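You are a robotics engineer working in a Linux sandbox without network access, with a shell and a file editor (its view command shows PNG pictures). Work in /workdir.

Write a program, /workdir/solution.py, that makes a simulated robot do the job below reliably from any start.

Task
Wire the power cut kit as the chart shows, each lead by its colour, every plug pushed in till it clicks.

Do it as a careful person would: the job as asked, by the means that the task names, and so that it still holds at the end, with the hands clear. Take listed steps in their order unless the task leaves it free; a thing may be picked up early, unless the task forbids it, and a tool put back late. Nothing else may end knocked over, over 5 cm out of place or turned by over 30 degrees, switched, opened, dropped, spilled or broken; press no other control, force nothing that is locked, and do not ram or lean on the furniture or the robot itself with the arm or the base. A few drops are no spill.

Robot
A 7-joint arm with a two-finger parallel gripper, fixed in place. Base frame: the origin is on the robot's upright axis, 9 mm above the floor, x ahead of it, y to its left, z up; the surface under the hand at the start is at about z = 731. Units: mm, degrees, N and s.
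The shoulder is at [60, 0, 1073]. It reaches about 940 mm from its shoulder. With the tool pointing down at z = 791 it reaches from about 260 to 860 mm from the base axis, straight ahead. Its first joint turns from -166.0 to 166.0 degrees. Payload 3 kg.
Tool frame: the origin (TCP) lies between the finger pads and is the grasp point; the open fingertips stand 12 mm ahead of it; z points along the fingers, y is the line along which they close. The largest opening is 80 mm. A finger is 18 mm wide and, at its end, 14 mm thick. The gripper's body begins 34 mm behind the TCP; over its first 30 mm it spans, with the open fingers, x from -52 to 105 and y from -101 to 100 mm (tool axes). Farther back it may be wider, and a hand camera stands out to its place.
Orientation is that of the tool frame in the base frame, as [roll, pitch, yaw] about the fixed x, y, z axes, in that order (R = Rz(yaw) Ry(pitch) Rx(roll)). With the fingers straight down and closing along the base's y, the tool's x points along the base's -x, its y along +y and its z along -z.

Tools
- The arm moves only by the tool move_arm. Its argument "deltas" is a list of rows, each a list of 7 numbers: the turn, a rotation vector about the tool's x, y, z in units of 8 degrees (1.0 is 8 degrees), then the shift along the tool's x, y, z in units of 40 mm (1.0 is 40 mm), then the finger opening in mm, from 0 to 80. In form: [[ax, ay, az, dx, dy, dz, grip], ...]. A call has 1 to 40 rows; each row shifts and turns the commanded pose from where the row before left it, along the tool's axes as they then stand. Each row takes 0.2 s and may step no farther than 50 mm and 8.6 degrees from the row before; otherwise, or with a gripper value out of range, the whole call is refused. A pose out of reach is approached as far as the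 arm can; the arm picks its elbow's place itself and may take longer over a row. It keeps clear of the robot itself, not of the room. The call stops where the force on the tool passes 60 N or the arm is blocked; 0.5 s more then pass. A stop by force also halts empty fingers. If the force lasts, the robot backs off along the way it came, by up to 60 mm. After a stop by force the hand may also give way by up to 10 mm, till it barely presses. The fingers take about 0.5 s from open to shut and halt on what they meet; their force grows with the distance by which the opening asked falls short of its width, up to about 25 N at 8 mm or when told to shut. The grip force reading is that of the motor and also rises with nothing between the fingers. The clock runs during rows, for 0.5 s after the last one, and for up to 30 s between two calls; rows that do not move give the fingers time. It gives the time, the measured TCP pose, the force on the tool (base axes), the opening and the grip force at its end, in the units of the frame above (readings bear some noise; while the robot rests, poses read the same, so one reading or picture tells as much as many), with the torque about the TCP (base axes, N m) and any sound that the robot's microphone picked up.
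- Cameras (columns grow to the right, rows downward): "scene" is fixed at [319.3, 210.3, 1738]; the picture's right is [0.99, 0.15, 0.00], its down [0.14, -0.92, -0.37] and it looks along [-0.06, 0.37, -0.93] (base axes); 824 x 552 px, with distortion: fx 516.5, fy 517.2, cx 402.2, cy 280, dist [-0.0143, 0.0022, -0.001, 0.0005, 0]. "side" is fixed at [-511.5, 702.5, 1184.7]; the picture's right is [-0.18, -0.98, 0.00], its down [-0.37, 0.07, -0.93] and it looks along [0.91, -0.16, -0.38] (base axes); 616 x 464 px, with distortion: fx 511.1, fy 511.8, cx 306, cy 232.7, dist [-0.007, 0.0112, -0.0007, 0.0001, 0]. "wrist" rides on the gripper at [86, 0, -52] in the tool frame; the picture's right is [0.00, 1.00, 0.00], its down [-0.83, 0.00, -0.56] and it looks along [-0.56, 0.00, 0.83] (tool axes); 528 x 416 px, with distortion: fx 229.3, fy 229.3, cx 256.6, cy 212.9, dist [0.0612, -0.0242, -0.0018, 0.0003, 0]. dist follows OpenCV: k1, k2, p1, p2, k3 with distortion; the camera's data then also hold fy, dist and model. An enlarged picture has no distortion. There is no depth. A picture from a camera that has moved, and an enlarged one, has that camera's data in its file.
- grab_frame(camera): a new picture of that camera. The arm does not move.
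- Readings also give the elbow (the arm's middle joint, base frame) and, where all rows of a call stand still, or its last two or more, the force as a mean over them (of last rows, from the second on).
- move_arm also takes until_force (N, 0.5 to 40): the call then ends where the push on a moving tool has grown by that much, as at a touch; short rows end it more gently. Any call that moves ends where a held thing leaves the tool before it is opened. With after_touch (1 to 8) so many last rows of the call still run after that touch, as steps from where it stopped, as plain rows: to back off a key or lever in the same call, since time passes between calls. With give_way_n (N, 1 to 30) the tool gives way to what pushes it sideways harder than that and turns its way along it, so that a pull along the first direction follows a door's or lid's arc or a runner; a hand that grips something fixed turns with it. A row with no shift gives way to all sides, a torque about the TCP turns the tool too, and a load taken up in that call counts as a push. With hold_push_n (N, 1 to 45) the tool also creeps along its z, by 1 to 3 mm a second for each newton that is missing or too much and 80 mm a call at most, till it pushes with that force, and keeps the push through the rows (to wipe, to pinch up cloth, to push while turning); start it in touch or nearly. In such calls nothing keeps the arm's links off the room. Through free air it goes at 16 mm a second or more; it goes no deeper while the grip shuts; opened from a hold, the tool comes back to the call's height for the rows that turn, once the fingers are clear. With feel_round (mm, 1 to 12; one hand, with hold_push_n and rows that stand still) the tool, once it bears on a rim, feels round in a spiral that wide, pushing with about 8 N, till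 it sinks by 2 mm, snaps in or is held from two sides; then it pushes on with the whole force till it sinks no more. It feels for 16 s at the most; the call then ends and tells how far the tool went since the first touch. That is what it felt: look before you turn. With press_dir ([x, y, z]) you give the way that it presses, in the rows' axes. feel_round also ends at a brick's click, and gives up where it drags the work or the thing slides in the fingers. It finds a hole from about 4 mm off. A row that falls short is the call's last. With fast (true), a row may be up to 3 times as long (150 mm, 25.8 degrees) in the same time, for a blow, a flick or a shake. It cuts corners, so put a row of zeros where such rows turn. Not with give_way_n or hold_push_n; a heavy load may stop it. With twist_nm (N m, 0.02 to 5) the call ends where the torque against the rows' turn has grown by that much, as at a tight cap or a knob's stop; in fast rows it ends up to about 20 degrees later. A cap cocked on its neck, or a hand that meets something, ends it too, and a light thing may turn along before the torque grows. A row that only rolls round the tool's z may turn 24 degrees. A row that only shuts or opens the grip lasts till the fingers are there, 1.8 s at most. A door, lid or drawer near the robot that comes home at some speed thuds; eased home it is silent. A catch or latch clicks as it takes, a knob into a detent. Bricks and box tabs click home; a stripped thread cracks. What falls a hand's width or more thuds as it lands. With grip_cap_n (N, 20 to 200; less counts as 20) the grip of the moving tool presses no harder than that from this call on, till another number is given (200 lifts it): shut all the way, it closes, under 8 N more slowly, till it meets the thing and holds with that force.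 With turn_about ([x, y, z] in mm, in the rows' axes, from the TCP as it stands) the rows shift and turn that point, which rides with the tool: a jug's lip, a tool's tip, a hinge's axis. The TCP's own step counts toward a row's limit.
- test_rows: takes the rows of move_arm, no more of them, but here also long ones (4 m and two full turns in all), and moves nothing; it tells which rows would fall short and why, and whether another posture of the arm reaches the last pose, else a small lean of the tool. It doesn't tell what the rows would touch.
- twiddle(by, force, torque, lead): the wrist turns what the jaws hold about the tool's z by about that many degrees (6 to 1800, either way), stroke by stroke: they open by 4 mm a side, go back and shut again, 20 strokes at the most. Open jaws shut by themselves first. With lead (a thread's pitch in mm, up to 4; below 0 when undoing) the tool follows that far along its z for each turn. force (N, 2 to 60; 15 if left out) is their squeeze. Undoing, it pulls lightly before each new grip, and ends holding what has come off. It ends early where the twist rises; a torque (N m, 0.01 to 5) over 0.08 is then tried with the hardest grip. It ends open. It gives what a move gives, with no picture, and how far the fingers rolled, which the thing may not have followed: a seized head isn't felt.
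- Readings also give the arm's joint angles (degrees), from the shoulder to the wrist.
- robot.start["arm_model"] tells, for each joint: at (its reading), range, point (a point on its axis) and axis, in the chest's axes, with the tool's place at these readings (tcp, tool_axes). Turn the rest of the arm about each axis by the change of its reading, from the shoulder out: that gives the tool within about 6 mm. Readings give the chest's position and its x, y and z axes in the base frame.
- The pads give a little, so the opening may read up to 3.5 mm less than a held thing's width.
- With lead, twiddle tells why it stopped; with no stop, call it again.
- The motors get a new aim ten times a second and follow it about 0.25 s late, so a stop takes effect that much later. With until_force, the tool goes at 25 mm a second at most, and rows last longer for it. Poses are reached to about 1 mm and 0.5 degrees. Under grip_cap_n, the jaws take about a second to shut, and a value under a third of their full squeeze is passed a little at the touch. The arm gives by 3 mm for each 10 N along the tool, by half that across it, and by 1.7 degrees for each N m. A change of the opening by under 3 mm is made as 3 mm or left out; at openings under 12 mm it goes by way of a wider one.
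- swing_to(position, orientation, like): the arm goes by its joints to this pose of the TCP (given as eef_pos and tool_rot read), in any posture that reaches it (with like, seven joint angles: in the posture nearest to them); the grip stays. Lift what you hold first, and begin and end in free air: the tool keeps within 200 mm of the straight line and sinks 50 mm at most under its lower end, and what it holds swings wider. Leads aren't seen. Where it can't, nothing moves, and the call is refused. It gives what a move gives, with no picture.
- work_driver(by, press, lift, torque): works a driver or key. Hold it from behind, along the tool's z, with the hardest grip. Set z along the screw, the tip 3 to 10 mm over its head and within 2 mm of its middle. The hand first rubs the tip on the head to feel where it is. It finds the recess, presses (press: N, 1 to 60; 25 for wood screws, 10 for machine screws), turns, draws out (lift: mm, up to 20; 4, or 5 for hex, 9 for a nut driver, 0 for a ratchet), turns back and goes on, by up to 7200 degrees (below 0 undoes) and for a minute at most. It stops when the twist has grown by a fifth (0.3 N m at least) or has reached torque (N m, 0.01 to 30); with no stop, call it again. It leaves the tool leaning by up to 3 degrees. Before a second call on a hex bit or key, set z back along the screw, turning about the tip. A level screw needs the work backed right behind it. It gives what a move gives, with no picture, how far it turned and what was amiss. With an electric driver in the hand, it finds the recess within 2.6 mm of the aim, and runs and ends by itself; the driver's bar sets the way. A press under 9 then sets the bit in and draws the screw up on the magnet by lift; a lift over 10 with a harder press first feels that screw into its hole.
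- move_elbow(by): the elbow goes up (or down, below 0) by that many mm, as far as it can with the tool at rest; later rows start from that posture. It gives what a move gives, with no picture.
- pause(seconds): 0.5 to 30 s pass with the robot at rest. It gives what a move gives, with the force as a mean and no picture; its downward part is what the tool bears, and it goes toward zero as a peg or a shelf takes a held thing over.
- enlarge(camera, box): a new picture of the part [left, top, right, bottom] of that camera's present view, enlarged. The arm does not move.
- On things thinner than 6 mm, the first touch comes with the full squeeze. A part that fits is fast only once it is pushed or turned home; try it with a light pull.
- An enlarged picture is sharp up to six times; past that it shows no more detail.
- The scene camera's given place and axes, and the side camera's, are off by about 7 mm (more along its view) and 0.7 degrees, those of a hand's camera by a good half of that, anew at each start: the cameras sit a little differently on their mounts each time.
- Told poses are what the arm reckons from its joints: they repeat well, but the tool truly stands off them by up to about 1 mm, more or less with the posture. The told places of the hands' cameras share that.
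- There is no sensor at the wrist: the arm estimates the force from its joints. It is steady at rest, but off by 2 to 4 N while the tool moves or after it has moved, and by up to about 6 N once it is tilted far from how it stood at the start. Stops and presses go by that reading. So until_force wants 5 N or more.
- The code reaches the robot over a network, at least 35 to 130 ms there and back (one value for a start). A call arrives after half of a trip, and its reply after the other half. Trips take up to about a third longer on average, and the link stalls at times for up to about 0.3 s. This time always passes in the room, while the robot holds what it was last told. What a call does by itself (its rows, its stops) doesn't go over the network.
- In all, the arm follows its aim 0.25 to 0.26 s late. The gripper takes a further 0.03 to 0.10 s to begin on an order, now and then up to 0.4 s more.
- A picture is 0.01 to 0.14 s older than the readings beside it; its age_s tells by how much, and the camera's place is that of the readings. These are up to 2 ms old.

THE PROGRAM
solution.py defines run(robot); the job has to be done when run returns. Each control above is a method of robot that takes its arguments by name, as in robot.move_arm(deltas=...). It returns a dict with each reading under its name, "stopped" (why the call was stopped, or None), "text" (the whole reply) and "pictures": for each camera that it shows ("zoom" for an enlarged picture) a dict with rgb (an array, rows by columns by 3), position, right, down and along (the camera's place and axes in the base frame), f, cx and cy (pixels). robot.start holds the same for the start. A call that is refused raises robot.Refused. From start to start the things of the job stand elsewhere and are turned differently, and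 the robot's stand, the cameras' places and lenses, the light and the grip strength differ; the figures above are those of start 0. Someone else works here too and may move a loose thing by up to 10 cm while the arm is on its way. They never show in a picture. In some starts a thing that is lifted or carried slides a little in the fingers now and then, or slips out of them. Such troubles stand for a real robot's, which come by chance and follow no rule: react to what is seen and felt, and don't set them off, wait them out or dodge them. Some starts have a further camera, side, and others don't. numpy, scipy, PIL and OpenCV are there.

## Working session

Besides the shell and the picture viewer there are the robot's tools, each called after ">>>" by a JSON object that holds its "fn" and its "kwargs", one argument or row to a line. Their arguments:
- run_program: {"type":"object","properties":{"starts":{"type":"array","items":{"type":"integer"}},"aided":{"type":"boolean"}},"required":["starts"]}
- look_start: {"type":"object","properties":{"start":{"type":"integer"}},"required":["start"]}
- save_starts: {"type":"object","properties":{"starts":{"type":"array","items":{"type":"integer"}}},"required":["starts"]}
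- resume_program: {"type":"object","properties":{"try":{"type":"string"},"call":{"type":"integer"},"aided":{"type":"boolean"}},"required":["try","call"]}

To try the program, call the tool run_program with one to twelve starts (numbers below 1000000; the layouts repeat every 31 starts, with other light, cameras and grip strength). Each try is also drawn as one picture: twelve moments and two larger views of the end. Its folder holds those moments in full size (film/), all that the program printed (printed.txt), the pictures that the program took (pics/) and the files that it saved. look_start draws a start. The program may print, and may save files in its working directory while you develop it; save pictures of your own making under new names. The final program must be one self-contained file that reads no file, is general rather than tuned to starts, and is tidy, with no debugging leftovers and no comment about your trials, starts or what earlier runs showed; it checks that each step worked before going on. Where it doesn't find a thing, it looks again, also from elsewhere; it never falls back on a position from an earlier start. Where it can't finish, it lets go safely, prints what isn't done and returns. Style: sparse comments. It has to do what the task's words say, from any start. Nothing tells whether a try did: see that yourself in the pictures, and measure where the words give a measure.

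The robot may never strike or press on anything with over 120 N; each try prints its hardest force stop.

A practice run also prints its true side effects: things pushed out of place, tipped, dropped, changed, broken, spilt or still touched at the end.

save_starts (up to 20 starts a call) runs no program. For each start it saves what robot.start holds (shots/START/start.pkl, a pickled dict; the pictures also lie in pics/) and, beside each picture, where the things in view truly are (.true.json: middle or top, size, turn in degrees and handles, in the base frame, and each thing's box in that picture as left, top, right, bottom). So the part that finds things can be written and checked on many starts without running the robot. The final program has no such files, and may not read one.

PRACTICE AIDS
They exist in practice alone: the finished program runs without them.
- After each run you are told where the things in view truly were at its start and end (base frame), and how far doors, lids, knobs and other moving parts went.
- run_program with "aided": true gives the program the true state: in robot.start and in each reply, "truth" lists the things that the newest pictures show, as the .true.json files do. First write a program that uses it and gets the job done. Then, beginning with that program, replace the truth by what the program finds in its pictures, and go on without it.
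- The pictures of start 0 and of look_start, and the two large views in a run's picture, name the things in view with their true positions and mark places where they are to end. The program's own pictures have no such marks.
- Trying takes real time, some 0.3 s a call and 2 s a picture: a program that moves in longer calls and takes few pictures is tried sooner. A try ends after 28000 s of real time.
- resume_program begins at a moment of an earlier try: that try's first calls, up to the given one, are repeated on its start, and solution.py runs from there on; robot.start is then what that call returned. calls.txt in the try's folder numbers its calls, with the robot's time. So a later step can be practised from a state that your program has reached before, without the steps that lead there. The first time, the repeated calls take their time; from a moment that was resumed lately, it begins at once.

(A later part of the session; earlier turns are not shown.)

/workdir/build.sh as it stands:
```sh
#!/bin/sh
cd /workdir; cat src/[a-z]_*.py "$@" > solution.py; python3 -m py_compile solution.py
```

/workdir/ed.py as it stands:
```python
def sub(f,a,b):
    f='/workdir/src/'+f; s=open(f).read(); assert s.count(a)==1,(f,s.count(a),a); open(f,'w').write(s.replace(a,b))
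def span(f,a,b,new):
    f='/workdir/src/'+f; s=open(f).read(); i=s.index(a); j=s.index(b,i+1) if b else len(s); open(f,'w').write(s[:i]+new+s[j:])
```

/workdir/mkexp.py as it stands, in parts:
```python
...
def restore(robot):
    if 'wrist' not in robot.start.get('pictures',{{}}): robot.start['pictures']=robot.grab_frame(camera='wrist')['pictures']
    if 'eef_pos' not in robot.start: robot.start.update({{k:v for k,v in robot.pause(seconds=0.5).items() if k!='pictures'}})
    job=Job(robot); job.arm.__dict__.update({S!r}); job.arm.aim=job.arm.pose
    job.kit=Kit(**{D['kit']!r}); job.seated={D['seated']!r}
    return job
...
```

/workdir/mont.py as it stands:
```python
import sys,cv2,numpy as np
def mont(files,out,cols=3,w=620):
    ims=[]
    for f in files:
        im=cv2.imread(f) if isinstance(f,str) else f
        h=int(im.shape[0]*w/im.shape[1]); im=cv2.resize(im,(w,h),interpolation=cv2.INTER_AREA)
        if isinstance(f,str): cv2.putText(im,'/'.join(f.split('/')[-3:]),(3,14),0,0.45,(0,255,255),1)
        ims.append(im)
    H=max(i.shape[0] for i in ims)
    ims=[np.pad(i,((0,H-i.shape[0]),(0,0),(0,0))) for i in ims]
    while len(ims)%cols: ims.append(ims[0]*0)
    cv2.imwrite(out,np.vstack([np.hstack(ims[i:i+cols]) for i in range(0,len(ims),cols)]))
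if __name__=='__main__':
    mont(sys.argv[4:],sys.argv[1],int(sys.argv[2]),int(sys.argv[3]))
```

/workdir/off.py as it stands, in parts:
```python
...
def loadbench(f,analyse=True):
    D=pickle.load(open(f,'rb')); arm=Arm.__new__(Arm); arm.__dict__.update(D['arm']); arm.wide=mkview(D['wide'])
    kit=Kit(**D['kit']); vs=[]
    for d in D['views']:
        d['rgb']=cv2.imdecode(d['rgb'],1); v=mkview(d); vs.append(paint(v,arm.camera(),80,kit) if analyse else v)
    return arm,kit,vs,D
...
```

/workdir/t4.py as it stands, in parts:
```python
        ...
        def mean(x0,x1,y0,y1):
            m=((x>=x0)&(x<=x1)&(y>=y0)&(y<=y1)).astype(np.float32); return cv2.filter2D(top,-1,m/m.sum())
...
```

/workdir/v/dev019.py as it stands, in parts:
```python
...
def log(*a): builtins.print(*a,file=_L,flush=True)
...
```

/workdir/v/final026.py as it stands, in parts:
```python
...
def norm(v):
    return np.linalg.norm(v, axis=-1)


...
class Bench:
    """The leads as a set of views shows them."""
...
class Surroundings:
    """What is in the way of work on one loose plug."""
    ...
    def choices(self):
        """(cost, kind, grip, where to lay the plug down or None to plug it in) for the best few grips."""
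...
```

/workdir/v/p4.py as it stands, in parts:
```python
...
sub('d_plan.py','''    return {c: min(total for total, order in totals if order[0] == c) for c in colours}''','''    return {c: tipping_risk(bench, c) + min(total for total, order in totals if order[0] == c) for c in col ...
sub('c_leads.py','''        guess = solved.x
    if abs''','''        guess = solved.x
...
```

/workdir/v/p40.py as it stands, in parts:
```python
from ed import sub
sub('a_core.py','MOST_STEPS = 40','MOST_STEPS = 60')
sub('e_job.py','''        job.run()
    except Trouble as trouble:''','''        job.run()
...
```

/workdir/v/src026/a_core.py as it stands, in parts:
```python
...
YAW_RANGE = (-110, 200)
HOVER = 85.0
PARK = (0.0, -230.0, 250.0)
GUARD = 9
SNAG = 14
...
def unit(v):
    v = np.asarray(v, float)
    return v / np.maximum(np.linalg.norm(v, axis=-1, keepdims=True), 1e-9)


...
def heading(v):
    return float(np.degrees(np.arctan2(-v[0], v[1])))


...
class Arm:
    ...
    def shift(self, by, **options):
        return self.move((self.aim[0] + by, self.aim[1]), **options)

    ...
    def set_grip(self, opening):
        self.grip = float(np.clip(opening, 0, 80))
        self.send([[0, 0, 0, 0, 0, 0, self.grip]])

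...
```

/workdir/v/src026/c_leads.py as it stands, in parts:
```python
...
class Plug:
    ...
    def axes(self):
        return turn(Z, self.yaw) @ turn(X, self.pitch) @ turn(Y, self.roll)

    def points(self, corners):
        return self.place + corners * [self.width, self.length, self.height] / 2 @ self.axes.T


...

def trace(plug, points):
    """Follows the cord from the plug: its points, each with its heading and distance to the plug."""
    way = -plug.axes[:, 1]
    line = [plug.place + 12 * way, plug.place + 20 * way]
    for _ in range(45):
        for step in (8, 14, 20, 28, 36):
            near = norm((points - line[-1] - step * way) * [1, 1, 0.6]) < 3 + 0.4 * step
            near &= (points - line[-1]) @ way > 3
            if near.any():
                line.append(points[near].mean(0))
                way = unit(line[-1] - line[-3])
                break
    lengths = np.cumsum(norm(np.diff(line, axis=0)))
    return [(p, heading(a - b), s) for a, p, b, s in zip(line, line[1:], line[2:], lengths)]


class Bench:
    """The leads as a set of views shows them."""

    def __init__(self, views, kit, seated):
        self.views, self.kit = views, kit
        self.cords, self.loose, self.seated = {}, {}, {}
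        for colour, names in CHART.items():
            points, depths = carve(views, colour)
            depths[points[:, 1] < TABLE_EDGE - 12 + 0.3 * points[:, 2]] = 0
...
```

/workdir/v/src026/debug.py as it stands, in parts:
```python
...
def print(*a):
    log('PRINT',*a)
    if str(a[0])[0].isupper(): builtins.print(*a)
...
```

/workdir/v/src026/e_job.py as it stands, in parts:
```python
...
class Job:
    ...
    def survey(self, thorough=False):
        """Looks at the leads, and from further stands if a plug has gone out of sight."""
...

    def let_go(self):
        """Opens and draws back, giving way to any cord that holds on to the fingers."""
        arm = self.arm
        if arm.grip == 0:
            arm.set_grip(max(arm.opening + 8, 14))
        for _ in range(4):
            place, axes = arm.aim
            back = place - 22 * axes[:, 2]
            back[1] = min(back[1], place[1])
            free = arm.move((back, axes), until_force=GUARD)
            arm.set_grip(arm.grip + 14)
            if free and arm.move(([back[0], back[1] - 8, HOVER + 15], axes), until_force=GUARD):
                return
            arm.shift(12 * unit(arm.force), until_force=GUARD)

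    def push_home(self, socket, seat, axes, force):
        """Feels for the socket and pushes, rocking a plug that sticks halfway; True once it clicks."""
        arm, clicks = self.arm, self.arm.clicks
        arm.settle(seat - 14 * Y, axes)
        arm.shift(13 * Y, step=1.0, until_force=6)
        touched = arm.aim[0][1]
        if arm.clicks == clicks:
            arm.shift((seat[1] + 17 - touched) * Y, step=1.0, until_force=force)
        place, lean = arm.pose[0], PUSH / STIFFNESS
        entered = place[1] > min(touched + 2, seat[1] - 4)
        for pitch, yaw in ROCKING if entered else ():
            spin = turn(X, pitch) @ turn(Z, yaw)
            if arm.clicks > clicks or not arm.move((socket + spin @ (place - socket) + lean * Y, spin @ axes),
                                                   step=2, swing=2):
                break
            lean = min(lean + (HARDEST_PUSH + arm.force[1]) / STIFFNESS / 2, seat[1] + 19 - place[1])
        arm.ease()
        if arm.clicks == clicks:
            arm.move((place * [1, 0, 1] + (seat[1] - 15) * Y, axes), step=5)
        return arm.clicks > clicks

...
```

View /workdir/v/a.jpg

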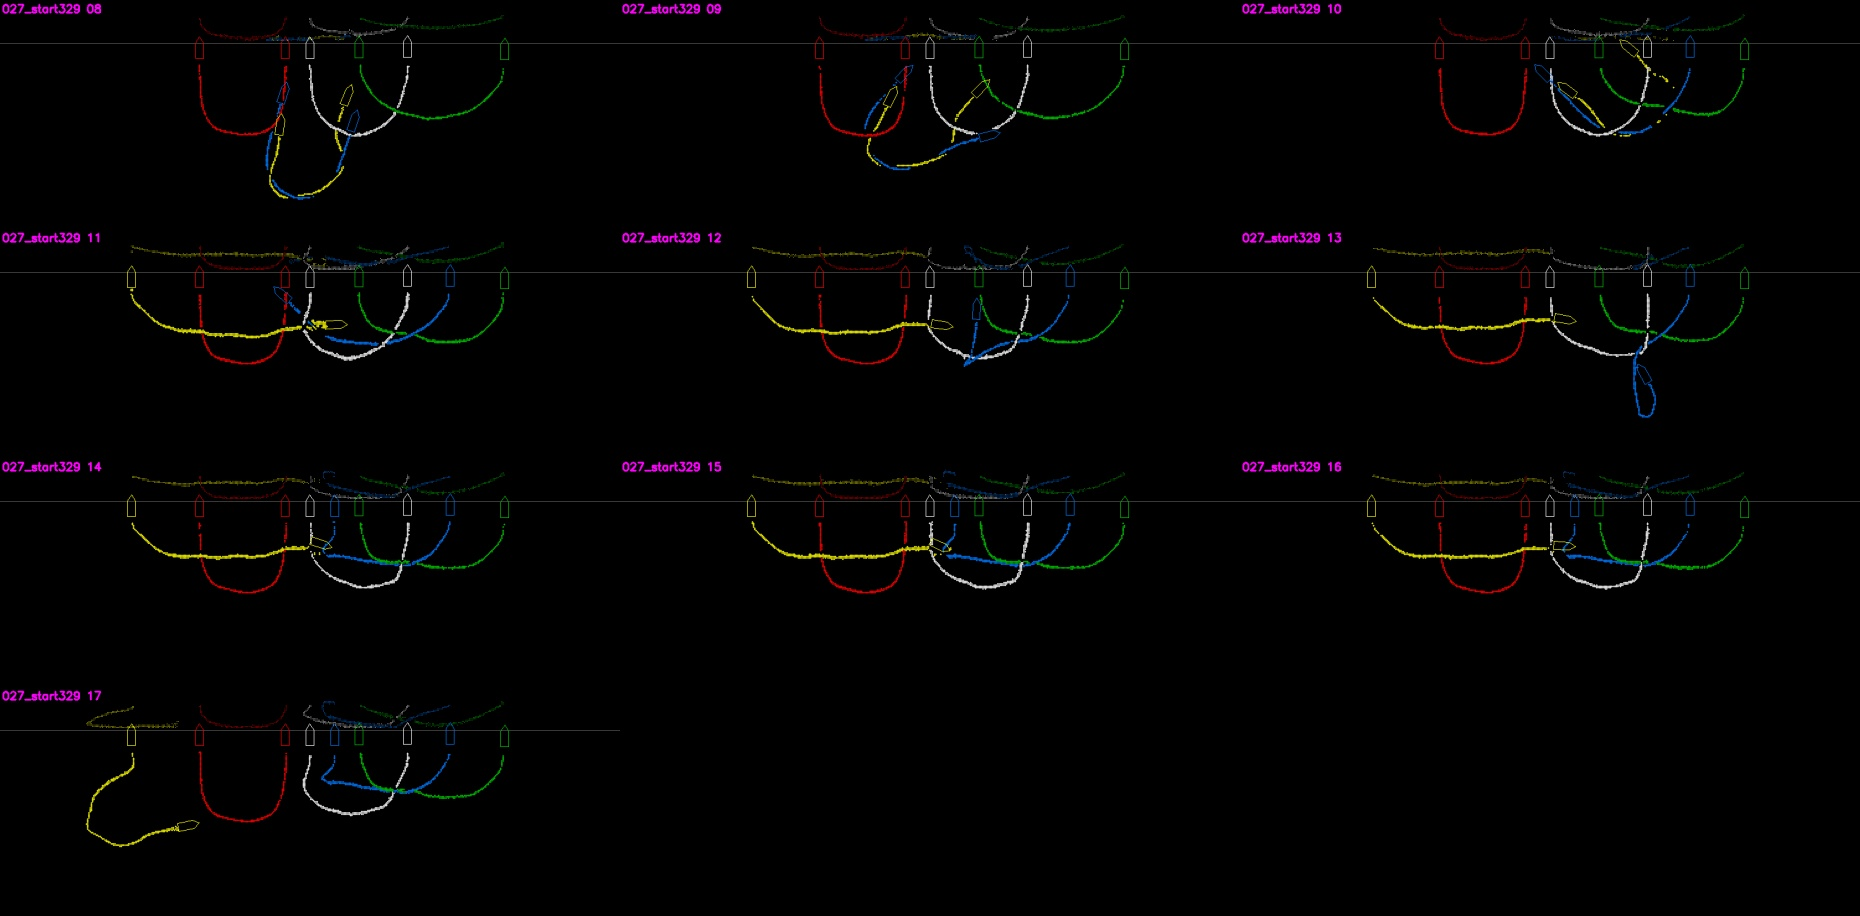

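```bash
cd /workdir && cat > t18.py <<'EOF'
from off import *
for s in sys.argv[1:]:
    d,n=s.split(':'); arm,kit,vs,D=loadbench(f'runs/{d}/bench{int(n):02d}.pkl'); b=Bench(vs,kit,D['seated'])
    for nm,p in b.loose.items():
        S=Surroundings(b,nm); print(s,nm,p,'hidden',b.hidden); print(' cord',len(S.cord),[tuple(int(v) for v in c[0]) for c in S.cord[:12]]); print(' ',[(int(c[0]),c[1]) for c in sorted(S.choices(),key=lambda c:c[0])[:6]])
        c=b.cords[p.colour]; c=c[norm(c-p.place)<45]; print(np.unique((c/4).round()*4,axis=0).astype(int).tolist())
EOF
python3 t18.py 027_start329:14 027_start329:15; grep -c . /dev/null; python3 - <<'EOF'
import glob
for f in sorted(glob.glob('/workdir/runs/0[12]*/log.txt')):
    L=[l for l in open(f).read().splitlines() if not l.startswith('   test')]
    for i,l in enumerate(L[:-1]):
        if l=='choose' and not L[i+1].startswith('CHOSE'): print(f.split('/')[-2],[x for x in L[:i] if x.startswith('BENCH')][-1])
EOF
```

```text
027_start329:14 hub solar Plug(colour='yellow', place=array([ 13.99, -67.54,  11.71]), yaw=np.float64(-108.49925201207877), pitch=np.float64(-2.7656446904313974), roll=np.float64(-3.385330320315818), width=np.float64(12.631537051183003), length=np.float64(25.39347424642791), height=np.float64(11.621931550949382), misfit=np.float64(1.3314494111193003)) hidden set()
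 cord 0 []
  []
[[-28, -72, 28], [-24, -76, 28], [-24, -76, 32], [-24, -72, 28], [-20, -76, 28], [-20, -76, 32], [-16, -76, 28], [-16, -76, 32], [-16, -72, 28], [-12, -76, 28], [-12, -72, 24], [-12, -72, 28], [-8, -76, 28], [-4, -76, 28], [-4, -72, 24], [8, -84, 28], [8, -84, 32], [16, -84, 28], [16, -84, 32]]
027_start329:15 hub solar Plug(colour='yellow', place=array([ 12.16, -70.2 ,  16.48]), yaw=np.float64(-115.20934169224462), pitch=np.float64(8.603316665066624), roll=np.float64(-6.89834862743427), width=np.float64(12.626645467385195), length=np.float64(25.158521088536563), height=np.float64(11.531384568530228), misfit=np.float64(1.066754158661692)) hidden set()
 cord 0 []
  [(745, 'lift'), (746, 'lift')]
[[-28, -76, 32], [-24, -80, 36], [-24, -76, 28], [-24, -76, 32], [-24, -72, 28], [-20, -80, 32], [-20, -76, 28], [-20, -76, 32], [-20, -72, 28], [-16, -76, 28], [-16, -76, 32], [-12, -76, 28], [-12, -76, 32], [-12, -72, 28], [-8, -76, 28], [-8, -72, 28], [-4, -76, 24], [-4, -76, 28], [-4, -72, 24], [0, -80, 32], [8, -88, 36], [8, -84, 32], [8, -84, 36], [16, -84, 28], [28, -68, 16], [32, -80, 24], [32, -76, 24]]
0
013_start19 BENCH 16 23 views 1 loose 8 seated
013_start22 BENCH 16 4 views 1 loose 9 seated
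013_start3 BENCH 12 4 views 1 loose 9 seated
016_start19 BENCH 7 19 views 4 loose 4 seated
016_start7 BENCH 15 19 views 1 loose 9 seated
027_start329 BENCH 14 9 views 1 loose 9 seated
```

```bash
cd /workdir && cat > v/p41.py <<'EOF'
from ed import sub,span
span('e_job.py','    def let_go(self):','    def push_home','''    def let_go(self):
        """Opens and rises slowly, so that a cord that clings to a finger is felt and eased off."""
        arm = self.arm
        if arm.grip == 0:
            arm.set_grip(max(arm.opening + 8, 14))
        for _ in range(4):
            free = arm.shift(np.minimum(-22 * arm.aim[1][:, 2], [np.inf, 0, np.inf]), until_force=GUARD)
            arm.set_grip(arm.grip + 14)
            if free:
                break
            arm.shift(12 * unit(arm.force), until_force=GUARD)
        for tug in range(GUARD, 2 * SNAG, 2):
            if arm.shift((CLEAR - arm.aim[0][2]) * (Z - 0.15 * Y), until_force=tug) or arm.fell_short:
                break

''')
sub('a_core.py','HOVER = 85.0\n','HOVER = 85.0\nCLEAR = 220.0\n')
span('c_leads.py','def trace(plug, points):','class Bench:','''def follow(start, way, points):
    line = [start + 12 * way, start + 20 * way]
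    for _ in range(45):
        for step in (8, 14, 20, 28, 36):
            near = norm((points - line[-1] - step * way) * [1, 1, 0.6]) < 3 + 0.4 * step
            near &= (points - line[-1]) @ way > 3
            if near.any():
                line.append(points[near].mean(0))
                way = unit(line[-1] - line[-3])
                break
    return line


def trace(plug, points):
    """Follows the cord from the plug: its points, each with its heading and distance to the plug."""
    back = -plug.axes[:, 1]
    line = follow(plug.place, back, points)
    ways = unit(points[abs(norm(points - plug.place) - 35) < 10] - plug.place)
    if len(line) < 6 and (ways @ back > 0.4).any():
        line = max(line, follow(plug.place, ways[(ways @ back).argmax()], points), key=len)
    lengths = np.cumsum(norm(np.diff(line, axis=0)))
    return [(p, heading(a - b), s) for a, p, b, s in zip(line, line[1:], line[2:], lengths)]


''')
EOF
PYTHONPATH=. python3 v/p41.py; ./build.sh; python3 v/unused.py | head -3; python3 t18.py 027_start329:14 027_start329:15 | grep -v '^\[\[' | cut -c1-260
cat > v/body.py <<'EOF'
def run(robot):
    job=restore(robot); job.arm.grip=14.0
    job.let_go(); job.survey()
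    builtins.print(open('log.txt').read()[:1800])
    raise SystemError('diagnostic only')
EOF
python3 mkexp.py runs/027_start321/bench11.pkl v/body.py
```

```text
unused []
attrs set()
long []
027_start329:14 hub solar Plug(colour='yellow', place=array([ 13.99, -67.54,  11.71]), yaw=np.float64(-108.49925201207877), pitch=np.float64(-2.7656446904313974), roll=np.float64(-3.385330320315818), width=np.float64(12.631537051183003), length=np.float64(25.3
 cord 37 [(-4, -69, 19), (-12, -74, 26), (-19, -75, 29), (-27, -75, 30), (-36, -75, 30), (-44, -78, 31), (-53, -81, 30), (-60, -83, 28), (-68, -86, 27), (-77, -87, 26), (-84, -88, 24), (-93, -89, 25)]
  [(309, 'pull 2.0'), (315, 'pull 2.0'), (331, 'pull 2.0'), (337, 'pull 2.0'), (341, 'pull 1.0'), (354, 'pull 1.0')]
027_start329:15 hub solar Plug(colour='yellow', place=array([ 12.16, -70.2 ,  16.48]), yaw=np.float64(-115.20934169224462), pitch=np.float64(8.603316665066624), roll=np.float64(-6.89834862743427), width=np.float64(12.626645467385195), length=np.float64(25.1585
 cord 38 [(-7, -71, 21), (-13, -74, 27), (-21, -75, 30), (-28, -76, 31), (-37, -76, 30), (-45, -77, 30), (-52, -80, 29), (-61, -83, 28), (-68, -86, 26), (-77, -87, 25), (-84, -88, 24), (-93, -89, 24)]
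  [(310, 'pull 2.0'), (312, 'pull 2.0'), (343, 'pull 2.0'), (343, 'pull 1.0'), (349, 'pull 2.0'), (350, 'pull 1.0')]
```

>>> {"fn": "resume_program", "kwargs": {
  "try": "026_start321",
  "call": 711
}}

```text
start 321: the program crashed; ended at 963 s after 29 calls; force stops 0; side effects: none; picture: runs/032_start321/film.png
truly, at the start (base frame, mm): yellow lead middle [430.0, 371.0, 747.0]; yellow plug middle [400.0, 463.0, 750.0], turned -33.0 degrees; yellow plug middle [545.0, 440.0, 750.0], turned -37.0 degrees; red lead middle [360.0, 530.0, 747.0]; red plug middle [344.0, 647.0, 750.0], turned -40.0 degrees; red plug middle [495.0, 540.0, 750.0], turned -54.0 degrees; white lead middle [574.0, 268.0, 748.0]; white plug middle [658.0, 334.0, 750.0], turned -105.0 degrees; white plug middle [666.0, 223.0, 750.0], turned -58.0 degrees; blue lead middle [534.0, 234.0, 747.0]; blue plug middle [482.0, 329.0, 750.0], turned 3.0 degrees; blue plug middle [618.0, 320.0, 750.0], turned -6.0 degrees; green lead middle [746.0, 21.0, 747.0]; green plug middle [762.0, 137.0, 750.0], turned -47.0 degrees; green plug middle [876.0, 14.0, 751.0], turned -61.0 degrees
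truly, at the end (base frame, mm): yellow lead middle [466.0, 478.0, 767.0]; yellow plug middle [476.0, 610.0, 784.0], turned -56.0 degrees; yellow plug middle [589.0, 441.0, 784.0], turned -56.0 degrees; red lead middle [500.0, 413.0, 765.0]; red plug middle [536.0, 520.0, 783.0], turned -56.0 degrees; red plug middle [612.0, 407.0, 783.0], turned -57.0 degrees; white lead middle [643.0, 238.0, 766.0]; white plug middle [634.0, 370.0, 783.0], turned -53.0 degrees; white plug middle [723.0, 242.0, 784.0], turned -55.0 degrees; blue lead middle [679.0, 105.0, 767.0]; blue plug middle [648.0, 193.0, 751.0], turned -167.0 degrees; blue plug middle [760.0, 184.0, 784.0], turned -54.0 degrees; green lead middle [679.0, 169.0, 768.0]; green plug middle [681.0, 303.0, 784.0], turned -55.0 degrees; green plug middle [805.0, 109.0, 787.0], turned -58.0 degrees
let_go
   #1 936s 1 {'until_force': 9} [ 259.8 -172.4  122.8] y34.3 t0.1 F [-0.9  2.6 -1. ] o 13.6 J51,34,-46,35,44,-84  
   #2 936s 1  [ 259.7 -172.5  122.5] y34.3 t0.2 F [-1.   2.1 -0.6] o 27.7 J51,34,-46,35,44,-84  
   #3 938s 3 {'until_force': 9} [ 257.4 -173.8  143.7] y34.5 t0.1 F [-1.8  3.6 -3.9] o 27.7 J52,31,-47,32,45,-83 STOP 
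   #4 940s 2 {'until_force': 11} [ 253.9 -173.1  153.6] y35.5 t0.6 F [-3.4  5.2 -3.5] o 27.7 J52,29,-48,31,47,-83 STOP 
   #5 942s 2 {'until_force': 13} [ 247.1 -171.9  166.5] y36.6 t1.2 F [-2.9  7.9 -6.9] o 27.9 J53,27,-48,29,48,-82 STOP 
   #6 943s 2 {'until_force': 15} [ 240.7 -170.2  174.7] y38.0 t1.7 F [-3.3  8.1 -8.2] o 27.9 J53,26,-47,28,50,-83 STOP 
   #7 944s 2 {'until_force': 17} [ 237.4 -171.7  186.2] y38.8 t2.2 F [ 0.2  1.  -0.9] o 27.7 J53,24,-48,27,51,-82 STOP 
   #8 946s 1 {'until_force': 19} [ 236.3 -176.8  218.9] y38.7 t2.1 F [ 0.2  0.9 -0.6] o 27.7 J55,20,-50,22,53,-79  
survey
   #10 948s 6  [ 429.  -215.6  165.1] y-0.2 t8.0 F [-0.1  0.6  0.4] o 80.1 J34,37,-48,44,49,-70  
   #12 951s 4  [ 322.5 -115.5  169.4] y-0.3 t-10.0 F [-0.   0.1  0.4] o 80.1 J43,48,-50,31,69,-45  
   #14 952s 4  [ 214.2 -214.9  163.3] y-0.3 t8.3 F [-0.7  1.1 -0.3] o 80.1 J69,19,-58,36,32,-51  
   #16 954s 4  [ 107.6 -114.3  167.6] y-0.1 t-9.9 F [0.7 0.3 0.5] o 80.1 J70,37,-53,29,63,-29  
   #18 957s 4  [  -1.3 -213.9  162.4] y-0.4 t8.1 F [ 0.6 -0.   0.6] o 80.1 J106,10,-71,22,25,-16  
   #20 958s 4  [-107.2 -114.8  170.3] y-0.1 t-10.2 F [1.2 0.7 0.9] o 80.1 J88,35,-51,31,64,-10  
   #22 960s 4  [-214.7 -215.8  165.3] y0.3 t8.0 F [ 0.4  1.2 -1.5] o 80.1 J121,18,-61,25,30,5  
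   #24 962s 4  [-323.5 -115.9  169.7] y0.2 t-10.2 F [-0.2  0.6  0.2] o 80.1 J94,44,-43,34,71,8  
   #27 963s 4  [-430.7 -216.4  165.1] y0.2 t7.8 F [-1.2  1.2  0.2] o 80.1 J120
Traceback (most recent call last):
  File "solution.py", line 1451, in run
    raise SystemError('diagnostic only')
SystemError: diagnostic only
```

```bash
cd /workdir && ./build.sh && rm -rf v/src033 && cp -r src v/src033 && cp solution.py v/final033.py && grep -c "debug\|diagnostic" solution.py; tail -12 solution.py
```

```text
0
                self.let_go()
            self.travel(PARK, 0, 0)


def run(robot):
    job = Job(robot)
    try:
        job.run()
    except (Trouble, robot.Refused) as trouble:
        print(trouble)
    left = [name for name in SOCKETS if name not in job.seated]
    print("Not plugged in: " + ", ".join(left) if left else "All ten plugs have clicked home.")
```

>>> {"fn": "run_program", "kwargs": {
  "starts": [353,354,355,356,357,358,359,360,361,362,363,364]
}}

```text
start 353: the program ran to its end; ended at 838 s after 567 calls; force stops 0; side effects: none; picture: runs/033_start353/film.png
truly, at the start (base frame, mm): yellow lead middle [262.0, 517.0, 735.0]; yellow plug middle [320.0, 585.0, 737.0], turned -77.0 degrees; yellow plug middle [373.0, 525.0, 738.0], turned -67.0 degrees; red lead middle [267.0, 674.0, 734.0]; red plug middle [268.0, 801.0, 737.0], turned -24.0 degrees; red plug middle [363.0, 703.0, 737.0], turned -28.0 degrees; white lead middle [460.0, 327.0, 734.0]; white plug middle [480.0, 456.0, 737.0], turned -33.0 degrees; white plug middle [546.0, 336.0, 737.0], turned -8.0 degrees; blue lead middle [371.0, 503.0, 734.0]; blue plug middle [376.0, 614.0, 737.0], turned -36.0 degrees; blue plug middle [476.0, 541.0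, 737.0], turned -36.0 degrees; green lead middle [578.0, 249.0, 734.0]; green plug middle [657.0, 325.0, 737.0], turned -105.0 degrees; green plug middle [676.0, 196.0, 737.0], turned -78.0 degrees
truly, at the end (base frame, mm): yellow lead middle [335.0, 632.0, 756.0]; yellow plug middle [322.0, 763.0, 770.0], turned -45.0 degrees; yellow plug middle [464.0, 613.0, 770.0], turned -47.0 degrees; red lead middle [378.0, 573.0, 753.0]; red plug middle [396.0, 684.0, 770.0], turned -46.0 degrees; red plug middle [492.0, 584.0, 769.0], turned -46.0 degrees; white lead middle [508.0, 442.0, 750.0]; white plug middle [520.0, 556.0, 769.0], turned -46.0 degrees; white plug middle [629.0, 443.0, 769.0], turned -46.0 degrees; blue lead middle [553.0, 401.0, 753.0]; blue plug middle [547.0, 527.0, 768.0], turned -46.0 degrees; blue plug middle [677.0, 393.0, 769.0], turned -46.0 degrees; green lead middle [607.0, 361.0, 757.0]; green plug middle [575.0, 498.0, 769.0], turned -46.0 degrees; green plug middle [738.0, 326.0, 771.0], turned -47.0 degrees
All ten plugs have clicked home.

start 354: the program ran to its end; ended at 710 s after 467 calls; force stops 0; side effects: none; picture: runs/033_start354/film.png
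truly, at the start (base frame, mm): yellow lead middle [194.0, 513.0, 742.0]; yellow plug middle [193.0, 604.0, 745.0], turned -42.0 degrees; yellow plug middle [298.0, 570.0, 745.0], turned -55.0 degrees; red lead middle [-8.0, 684.0, 742.0]; red plug middle [91.0, 726.0, 745.0], turned -91.0 degrees; red plug middle [62.0, 692.0, 745.0], turned -45.0 degrees; white lead middle [302.0, 364.0, 738.0]; white plug middle [358.0, 467.0, 746.0], turned -47.0 degrees; white plug middle [394.0, 368.0, 745.0], turned -42.0 degrees; blue lead middle [361.0, 451.0, 742.0]; blue plug middle [399.0, 535.0, 745.0], turned -70.0 degrees; blue plug middle [446.0, 483.0, 745.0], turned -3.0 degrees; green lead middle [557.0, 300.0, 742.0]; green plug middle [568.0, 421.0, 745.0], turned -33.0 degrees; green plug middle [649.0, 329.0, 745.0], turned -27.0 degrees
truly, at the end (base frame, mm): yellow lead middle [249.0, 599.0, 762.0]; yellow plug middle [208.0, 726.0, 777.0], turned -35.0 degrees; yellow plug middle [377.0, 603.0, 777.0], turned -36.0 degrees; red lead middle [303.0, 547.0, 760.0]; red plug middle [297.0, 660.0, 777.0], turned -35.0 degrees; red plug middle [410.0, 580.0, 777.0], turned -35.0 degrees; white lead middle [454.0, 442.0, 760.0]; white plug middle [442.0, 557.0, 777.0], turned -35.0 degrees; white plug middle [570.0, 467.0, 777.0], turned -35.0 degrees; blue lead middle [497.0, 415.0, 763.0]; blue plug middle [474.0, 534.0, 778.0], turned -35.0 degrees; blue plug middle [626.0, 427.0, 777.0], turned -35.0 degrees; green lead middle [561.0, 384.0, 763.0]; green plug middle [506.0, 511.0, 777.0], turned -34.0 degrees; green plug middle [699.0, 372.0, 777.0], turned -37.0 degrees
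All ten plugs have clicked home.

start 355: the program ran to its end; ended at 1121 s after 792 calls; force stops 1, the hardest at 70 N; side effects: none; picture: runs/033_start355/film.png
truly, at the start (base frame, mm): yellow lead middle [278.0, 367.0, 735.0]; yellow plug middle [204.0, 464.0, 739.0], turned 26.0 degrees; yellow plug middle [355.0, 454.0, 740.0], turned -13.0 degrees; red lead middle [102.0, 567.0, 736.0]; red plug middle [148.0, 684.0, 739.0], turned -41.0 degrees; red plug middle [173.0, 588.0, 739.0], turned -18.0 degrees; white lead middle [389.0, 374.0, 736.0]; white plug middle [463.0, 492.0, 739.0], turned -36.0 degrees; white plug middle [476.0, 326.0, 739.0], turned -74.0 degrees; blue lead middle [302.0, 429.0, 736.0]; blue plug middle [284.0, 539.0, 739.0], turned -24.0 degrees; blue plug middle [398.0, 489.0, 739.0], turned -25.0 degrees; green lead middle [436.0, 276.0, 737.0]; green plug middle [477.0, 376.0, 739.0], turned -65.0 degrees; green plug middle [555.0, 263.0, 739.0], turned -64.0 degrees
truly, at the end (base frame, mm): yellow lead middle [181.0, 591.0, 757.0]; yellow plug middle [141.0, 715.0, 773.0], turned -31.0 degrees; yellow plug middle [310.0, 607.0, 773.0], turned -35.0 degrees; red lead middle [306.0, 576.0, 770.0]; red plug middle [232.0, 657.0, 773.0], turned -31.0 degrees; red plug middle [346.0, 584.0, 773.0], turned -33.0 degrees; white lead middle [411.0, 444.0, 758.0]; white plug middle [381.0, 560.0, 772.0], turned -30.0 degrees; white plug middle [514.0, 478.0, 773.0], turned -32.0 degrees; blue lead middle [442.0, 423.0, 757.0]; blue plug middle [417.0, 539.0, 773.0], turned -32.0 degrees; blue plug middle [571.0, 441.0, 773.0], turned -33.0 degrees; green lead middle [512.0, 392.0, 759.0];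 green plug middle [452.0, 517.0, 773.0], turned -32.0 degrees; green plug middle [650.0, 392.0, 771.0], turned -34.0 degrees
the lead caught on something
the lead caught on something
the plug did not go into the hub lamp socket
All ten plugs have clicked home.

start 356: the program ran to its end; ended at 787 s after 533 calls; force stops 0; side effects: none; picture: runs/033_start356/film.png
truly, at the start (base frame, mm): yellow lead middle [280.0, 541.0, 738.0]; yellow plug middle [368.0, 609.0, 741.0], turned -86.0 degrees; yellow plug middle [375.0, 484.0, 740.0], turned -86.0 degrees; red lead middle [240.0, 610.0, 738.0]; red plug middle [243.0, 720.0, 740.0], turned -36.0 degrees; red plug middle [347.0, 651.0, 740.0], turned -37.0 degrees; white lead middle [569.0, 201.0, 737.0]; white plug middle [556.0, 309.0, 740.0], turned -23.0 degrees; white plug middle [659.0, 261.0, 740.0], turned -8.0 degrees; blue lead middle [465.0, 428.0, 737.0]; blue plug middle [471.0, 527.0, 740.0], turned -58.0 degrees; blue plug middle [601.0, 430.0, 740.0], turned -81.0 degrees; green lead middle [633.0, 64.0, 736.0]; green plug middle [689.0, 153.0, 740.0], turned -57.0 degrees; green plug middle [720.0, 92.0, 741.0], turned -60.0 degrees
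truly, at the end (base frame, mm): yellow lead middle [378.0, 582.0, 756.0]; yellow plug middle [371.0, 712.0, 772.0], turned -50.0 degrees; yellow plug middle [505.0, 554.0, 772.0], turned -49.0 degrees; red lead middle [419.0, 517.0, 754.0]; red plug middle [441.0, 629.0, 772.0], turned -49.0 degrees; red plug middle [531.0, 524.0, 772.0], turned -49.0 degrees; white lead middle [554.0, 368.0, 753.0]; white plug middle [557.0, 493.0, 772.0], turned -48.0 degrees; white plug middle [660.0, 375.0, 772.0], turned -49.0 degrees; blue lead middle [575.0, 346.0, 755.0]; blue plug middle [583.0, 463.0, 772.0], turned -49.0 degrees; blue plug middle [704.0, 323.0, 772.0], turned -50.0 degrees; green lead middle [627.0, 295.0, 762.0]; green plug middle [609.0, 433.0, 772.0], turned -49.0 degrees; green plug middle [757.0, 251.0, 777.0], turned -51.0 degrees
All ten plugs have clicked home.

start 357: the program ran to its end; ended at 720 s after 515 calls; force stops 0; side effects: none; picture: runs/033_start357/film.png
truly, at the start (base frame, mm): yellow lead middle [136.0, 562.0, 747.0]; yellow plug middle [76.0, 662.0, 749.0], turned -10.0 degrees; yellow plug middle [259.0, 622.0, 748.0], turned -42.0 degrees; red lead middle [58.0, 652.0, 745.0]; red plug middle [156.0, 728.0, 748.0], turned -76.0 degrees; red plug middle [141.0, 603.0, 748.0], turned -76.0 degrees; white lead middle [334.0, 458.0, 749.0]; white plug middle [370.0, 561.0, 748.0], turned -56.0 degrees; white plug middle [436.0, 473.0, 749.0], turned -42.0 degrees; blue lead middle [309.0, 437.0, 747.0]; blue plug middle [239.0, 537.0, 748.0], turned 5.0 degrees; blue plug middle [415.0, 509.0, 748.0], turned -32.0 degrees; green lead middle [481.0, 332.0, 745.0]; green plug middle [445.0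, 443.0, 748.0], turned -3.0 degrees; green plug middle [557.0, 401.0, 749.0], turned -12.0 degrees
truly, at the end (base frame, mm): yellow lead middle [171.0, 663.0, 768.0]; yellow plug middle [140.0, 792.0, 780.0], turned -38.0 degrees; yellow plug middle [302.0, 658.0, 780.0], turned -40.0 degrees; red lead middle [222.0, 609.0, 762.0]; red plug middle [224.0, 721.0, 780.0], turned -39.0 degrees; red plug middle [332.0, 634.0, 780.0], turned -39.0 degrees; white lead middle [376.0, 491.0, 768.0]; white plug middle [363.0, 610.0, 780.0], turned -38.0 degrees; white plug middle [485.0, 513.0, 780.0], turned -39.0 degrees; blue lead middle [416.0, 462.0, 761.0]; blue plug middle [393.0, 586.0, 780.0], turned -38.0 degrees; blue plug middle [539.0, 469.0, 780.0], turned -39.0 degrees; green lead middle [467.0, 430.0, 766.0]; green plug middle [423.0, 560.0, 779.0], turned -36.0 degrees; green plug middle [606.0, 411.0, 781.0], turned -48.0 degrees
All ten plugs have clicked home.

start 358: the program ran to its end; ended at 684 s after 484 calls; force stops 0; side effects: none; picture: runs/033_start358/film.png
truly, at the start (base frame, mm): yellow lead middle [262.0, 456.0, 738.0]; yellow plug middle [359.0, 555.0, 741.0], turned -61.0 degrees; yellow plug middle [332.0, 415.0, 741.0], turned -57.0 degrees; red lead middle [157.0, 564.0, 738.0]; red plug middle [185.0, 702.0, 741.0], turned -38.0 degrees; red plug middle [271.0, 524.0, 741.0], turned -61.0 degrees; white lead middle [510.0, 137.0, 737.0]; white plug middle [513.0, 270.0, 741.0], turned -19.0 degrees; white plug middle [613.0, 150.0, 742.0], turned -38.0 degrees; blue lead middle [402.0, 397.0, 738.0]; blue plug middle [399.0, 523.0, 741.0], turned -54.0 degrees; blue plug middle [536.0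, 378.0, 741.0], turned -56.0 degrees; green lead middle [530.0, 150.0, 738.0]; green plug middle [565.0, 256.0, 741.0], turned -52.0 degrees; green plug middle [641.0, 158.0, 741.0], turned -52.0 degrees
truly, at the end (base frame, mm): yellow lead middle [342.0, 522.0, 759.0]; yellow plug middle [331.0, 651.0, 774.0], turned -46.0 degrees; yellow plug middle [470.0, 503.0, 774.0], turned -47.0 degrees; red lead middle [385.0, 462.0, 756.0]; red plug middle [404.0, 573.0, 774.0], turned -46.0 degrees; red plug middle [499.0, 473.0, 774.0], turned -46.0 degrees; white lead middle [517.0, 327.0, 755.0]; white plug middle [527.0, 444.0, 774.0], turned -46.0 degrees; white plug middle [635.0, 330.0, 774.0], turned -47.0 degrees; blue lead middle [560.0, 286.0, 760.0]; blue plug middle [555.0, 414.0, 775.0], turned -46.0 degrees; blue plug middle [682.0, 281.0, 774.0], turned -46.0 degrees; green lead middle [609.0, 248.0, 762.0]; green plug middle [583.0, 384.0, 774.0], turned -46.0 degrees; green plug middle [743.0, 213.0, 775.0], turned -47.0 degrees
All ten plugs have clicked home.

start 359: the program ran to its end; ended at 788 s after 532 calls; force stops 0; side effects: none; picture: runs/033_start359/film.png
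truly, at the start (base frame, mm): yellow lead middle [196.0, 593.0, 744.0]; yellow plug middle [223.0, 711.0, 747.0], turned -34.0 degrees; yellow plug middle [308.0, 590.0, 747.0], turned -56.0 degrees; red lead middle [185.0, 537.0, 744.0]; red plug middle [118.0, 644.0, 747.0], turned 14.0 degrees; red plug middle [263.0, 611.0, 748.0], turned -1.0 degrees; white lead middle [438.0, 402.0, 745.0]; white plug middle [541.0, 468.0, 747.0], turned -92.0 degrees; white plug middle [513.0, 305.0, 747.0], turned -107.0 degrees; blue lead middle [321.0, 480.0, 744.0]; blue plug middle [331.0, 553.0, 747.0], turned -76.0 degrees; blue plug middle [430.0, 536.0, 747.0], turned -48.0 degrees; green lead middle [503.0, 292.0, 744.0]; green plug middle [536.0, 413.0, 747.0], turned -49.0 degrees; green plug middle [609.0, 275.0, 748.0], turned -32.0 degrees
truly, at the end (base frame, mm): yellow lead middle [252.0, 650.0, 765.0]; yellow plug middle [228.0, 780.0, 778.0], turned -42.0 degrees; yellow plug middle [381.0, 638.0, 778.0], turned -42.0 degrees; red lead middle [295.0, 597.0, 759.0]; red plug middle [307.0, 705.0, 778.0], turned -42.0 degrees; red plug middle [410.0, 611.0, 778.0], turned -42.0 degrees; white lead middle [469.0, 462.0, 766.0]; white plug middle [439.0, 585.0, 778.0], turned -57.0 degrees; white plug middle [556.0, 481.0, 779.0], turned -41.0 degrees; blue lead middle [478.0, 439.0, 761.0]; blue plug middle [468.0, 559.0, 778.0], turned -42.0 degrees; blue plug middle [607.0, 434.0, 778.0], turned -42.0 degrees; green lead middle [528.0, 408.0, 770.0]; green plug middle [497.0, 533.0, 778.0], turned -42.0 degrees; green plug middle [668.0, 369.0, 783.0], turned -43.0 degrees
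All ten plugs have clicked home.

start 360: the program ran to its end; ended at 1051 s after 691 calls; force stops 0; side effects: none; picture: runs/033_start360/film.png
truly, at the start (base frame, mm): yellow lead middle [334.0, 359.0, 750.0]; yellow plug middle [355.0, 433.0, 752.0], turned -61.0 degrees; yellow plug middle [460.0, 379.0, 752.0], turned -74.0 degrees; red lead middle [169.0, 655.0, 748.0]; red plug middle [198.0, 788.0, 751.0], turned -43.0 degrees; red plug middle [290.0, 604.0, 751.0], turned -79.0 degrees; white lead middle [507.0, 226.0, 748.0]; white plug middle [514.0, 308.0, 751.0], turned -48.0 degrees; white plug middle [556.0, 309.0, 751.0], turned 11.0 degrees; blue lead middle [328.0, 374.0, 749.0]; blue plug middle [398.0, 464.0, 751.0], turned -67.0 degrees; blue plug middle [433.0, 347.0, 752.0], turned -70.0 degrees; green lead middle [641.0, 98.0, 748.0]; green plug middle [603.0, 201.0, 751.0], turned 0.0 degrees; green plug middle [700.0, 181.0, 752.0], turned -2.0 degrees
truly, at the end (base frame, mm): yellow lead middle [316.0, 565.0, 773.0]; yellow plug middle [304.0, 700.0, 783.0], turned -50.0 degrees; yellow plug middle [431.0, 537.0, 784.0], turned 54.0 degrees; red lead middle [347.0, 499.0, 767.0]; red plug middle [370.0, 614.0, 783.0], turned -51.0 degrees; red plug middle [457.0, 506.0, 783.0], turned -51.0 degrees; white lead middle [461.0, 361.0, 765.0]; white plug middle [481.0, 475.0, 783.0], turned -51.0 degrees; white plug middle [580.0, 353.0, 783.0], turned -51.0 degrees; blue lead middle [495.0, 323.0, 771.0]; blue plug middle [506.0, 444.0, 784.0], turned -51.0 degrees; blue plug middle [623.0, 299.0, 783.0], turned -51.0 degrees; green lead middle [541.0, 276.0, 771.0]; green plug middle [531.0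, 413.0, 783.0], turned -50.0 degrees; green plug middle [671.0, 226.0, 788.0], turned -55.0 degrees
the yellow plug sits badly in the fingers
All ten plugs have clicked home.

start 361: the program ran to its end; ended at 763 s after 523 calls; force stops 0; side effects: none; picture: runs/033_start361/film.png
truly, at the start (base frame, mm): yellow lead middle [526.0, 245.0, 749.0]; yellow plug middle [604.0, 338.0, 750.0], turned -65.0 degrees; yellow plug middle [625.0, 188.0, 750.0], turned -99.0 degrees; red lead middle [427.0, 570.0, 746.0]; red plug middle [552.0, 590.0, 750.0], turned -103.0 degrees; red plug middle [462.0, 463.0, 750.0], turned -124.0 degrees; white lead middle [513.0, 55.0, 750.0]; white plug middle [593.0, 141.0, 751.0], turned -66.0 degrees; white plug middle [608.0, 36.0, 750.0], turned -69.0 degrees; blue lead middle [566.0, 152.0, 747.0]; blue plug middle [654.0, 220.0, 750.0], turned -86.0 degrees; blue plug middle [663.0, 96.0, 750.0], turned -86.0 degrees; green lead middle [504.0, 10.0, 747.0]; green plug middle [594.0, 54.0, 750.0], turned -92.0 degrees; green plug middle [600.0, -16.0, 751.0], turned -85.0 degrees
truly, at the end (base frame, mm): yellow lead middle [591.0, 388.0, 764.0]; yellow plug middle [657.0, 505.0, 782.0], turned -83.0 degrees; yellow plug middle [678.0, 297.0, 782.0], turned -84.0 degrees; red lead middle [586.0, 318.0, 765.0]; red plug middle [667.0, 396.0, 782.0], turned -83.0 degrees; red plug middle [682.0, 258.0, 782.0], turned -84.0 degrees; white lead middle [609.0, 129.0, 763.0]; white plug middle [686.0, 219.0, 781.0], turned -82.0 degrees; white plug middle [705.0, 64.0, 782.0], turned -85.0 degrees; blue lead middle [620.0, 84.0, 769.0]; blue plug middle [691.0, 180.0, 783.0], turned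 -83.0 degrees; blue plug middle [713.0, -5.0, 782.0], turned -84.0 degrees; green lead middle [632.0, 22.0, 774.0]; green plug middle [695.0, 140.0, 782.0], turned -79.0 degrees; green plug middle [719.0, -94.0, 784.0], turned -89.0 degrees
All ten plugs have clicked home.

start 362: the program ran to its end; ended at 768 s after 516 calls; force stops 0; side effects: none; picture: runs/033_start362/film.png
truly, at the start (base frame, mm): yellow lead middle [328.0, 503.0, 744.0]; yellow plug middle [407.0, 599.0, 746.0], turned -78.0 degrees; yellow plug middle [412.0, 474.0, 747.0], turned -44.0 degrees; red lead middle [265.0, 602.0, 743.0]; red plug middle [222.0, 697.0, 746.0], turned -8.0 degrees; red plug middle [332.0, 691.0, 746.0], turned -17.0 degrees; white lead middle [474.0, 171.0, 743.0]; white plug middle [504.0, 251.0, 746.0], turned -91.0 degrees; white plug middle [611.0, 134.0, 746.0], turned -91.0 degrees; blue lead middle [398.0, 391.0, 743.0]; blue plug middle [467.0, 484.0, 746.0], turned -59.0 degrees; blue plug middle [507.0, 343.0, 746.0], turned -85.0 degrees; green lead middle [506.0, 169.0, 744.0]; green plug middle [604.0, 256.0, 746.0], turned -66.0 degrees; green plug middle [584.0, 80.0, 746.0], turned -105.0 degrees
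truly, at the end (base frame, mm): yellow lead middle [372.0, 546.0, 760.0]; yellow plug middle [385.0, 677.0, 778.0], turned -58.0 degrees; yellow plug middle [493.0, 501.0, 779.0], turned -58.0 degrees; red lead middle [403.0, 477.0, 760.0]; red plug middle [441.0, 584.0, 779.0], turned -58.0 degrees; red plug middle [514.0, 467.0, 778.0], turned -59.0 degrees; white lead middle [508.0, 316.0, 760.0]; white plug middle [535.0, 432.0, 778.0], turned -58.0 degrees; white plug middle [619.0, 299.0, 778.0], turned -58.0 degrees; blue lead middle [533.0, 277.0, 764.0]; blue plug middle [557.0, 398.0, 779.0], turned -58.0 degrees; blue plug middle [655.0, 241.0, 778.0], turned -59.0 degrees; green lead middle [576.0, 225.0, 765.0]; green plug middle [578.0, 364.0, 779.0], turned -57.0 degrees; green plug middle [699.0, 163.0, 781.0], turned -60.0 degrees
All ten plugs have clicked home.

start 363: the program ran to its end; ended at 1094 s after 916 calls; force stops 0; side effects: none; picture: runs/033_start363/film.png
truly, at the start (base frame, mm): yellow lead middle [392.0, 400.0, 738.0]; yellow plug middle [403.0, 507.0, 740.0], turned -62.0 degrees; yellow plug middle [521.0, 400.0, 740.0], turned -63.0 degrees; red lead middle [355.0, 663.0, 737.0]; red plug middle [390.0, 785.0, 740.0], turned -62.0 degrees; red plug middle [469.0, 626.0, 740.0], turned -49.0 degrees; white lead middle [524.0, 258.0, 738.0]; white plug middle [607.0, 343.0, 740.0], turned -71.0 degrees; white plug middle [618.0, 224.0, 740.0], turned -71.0 degrees; blue lead middle [504.0, 351.0, 737.0]; blue plug middle [566.0, 418.0, 740.0], turned -100.0 degrees; blue plug middle [617.0, 323.0, 740.0], turned -71.0 degrees; green lead middle [610.0, 55.0, 737.0]; green plug middle [601.0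, 162.0, 740.0], turned -23.0 degrees; green plug middle [695.0, 117.0, 741.0], turned -21.0 degrees
truly, at the end (base frame, mm): yellow lead middle [460.0, 517.0, 756.0]; yellow plug middle [468.0, 651.0, 771.0], turned -56.0 degrees; yellow plug middle [581.0, 474.0, 771.0], turned -57.0 degrees; red lead middle [489.0, 452.0, 753.0]; red plug middle [526.0, 557.0, 772.0], turned -57.0 degrees; red plug middle [603.0, 441.0, 771.0], turned -56.0 degrees; white lead middle [596.0, 295.0, 753.0]; white plug middle [624.0, 409.0, 771.0], turned -56.0 degrees; white plug middle [712.0, 278.0, 771.0], turned -57.0 degrees; blue lead middle [626.0, 254.0, 761.0]; blue plug middle [646.0, 377.0, 771.0], turned -57.0 degrees; blue plug middle [749.0, 220.0, 771.0], turned -56.0 degrees; green lead middle [668.0, 204.0, 762.0]; green plug middle [667.0, 344.0, 771.0], turned -56.0 degrees; green plug middle [792.0, 143.0, 776.0], turned -57.0 degrees
the fingers met something
All ten plugs have clicked home.

start 364: the program ran to its end; ended at 689 s after 472 calls; force stops 0; side effects: none; picture: runs/033_start364/film.png
truly, at the start (base frame, mm): yellow lead middle [331.0, 470.0, 739.0]; yellow plug middle [292.0, 587.0, 742.0], turned -19.0 degrees; yellow plug middle [451.0, 511.0, 742.0], turned -34.0 degrees; red lead middle [84.0, 620.0, 735.0]; red plug middle [27.0, 737.0, 742.0], turned -2.0 degrees; red plug middle [181.0, 679.0, 742.0], turned -15.0 degrees; white lead middle [437.0, 418.0, 741.0]; white plug middle [426.0, 535.0, 742.0], turned -57.0 degrees; white plug middle [579.0, 408.0, 742.0], turned -67.0 degrees; blue lead middle [404.0, 476.0, 738.0]; blue plug middle [422.0, 587.0, 742.0], turned -43.0 degrees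; blue plug middle [513.0, 503.0, 742.0], turned -43.0 degrees; green lead middle [628.0, 314.0, 738.0]; green plug middle [655.0, 411.0, 742.0], turned -63.0 degrees; green plug middle [727.0, 350.0, 742.0], turned -32.0 degrees
truly, at the end (base frame, mm): yellow lead middle [288.0, 660.0, 758.0]; yellow plug middle [260.0, 786.0, 775.0], turned -38.0 degrees; yellow plug middle [419.0, 661.0, 775.0], turned -38.0 degrees; red lead middle [342.0, 606.0, 757.0]; red plug middle [344.0, 719.0, 775.0], turned -38.0 degrees; red plug middle [451.0, 635.0, 775.0], turned -38.0 degrees; white lead middle [509.0, 484.0, 757.0]; white plug middle [484.0, 610.0, 775.0], turned -38.0 degrees; white plug middle [608.0, 513.0, 775.0], turned -38.0 degrees; blue lead middle [532.0, 466.0, 758.0]; blue plug middle [517.0, 584.0, 775.0], turned -38.0 degrees; blue plug middle [661.0, 471.0, 775.0], turned -38.0 degrees; green lead middle [594.0, 426.0, 764.0]; green plug middle [550.0, 558.0, 775.0], turned -38.0 degrees; green plug middle [731.0, 413.0, 776.0], turned -39.0 degrees
All ten plugs have clicked home.
```

```bash
cd /workdir; python3 - <<'EOF'
import cv2,glob,numpy as np
from mont import mont
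ims=[]
def zooms(s): return sorted(glob.glob(f'runs/033_start{s}/pics/*zoom.png'),key=lambda f:int(f.split('/')[-1].split('_')[0]))[-10:]
for s in (355,357,359,361): ims.append(cv2.imread(f'runs/033_start{s}/film.png')[700:960,706:1214])
ims+=[zooms(355)[4],zooms(357)[9],zooms(359)[4],zooms(361)[9],zooms(355)[2],zooms(357)[6],zooms(360)[2],zooms(361)[6]]
mont(ims,'v/a.jpg',4,490)
EOF
```

```text
(no output)
```

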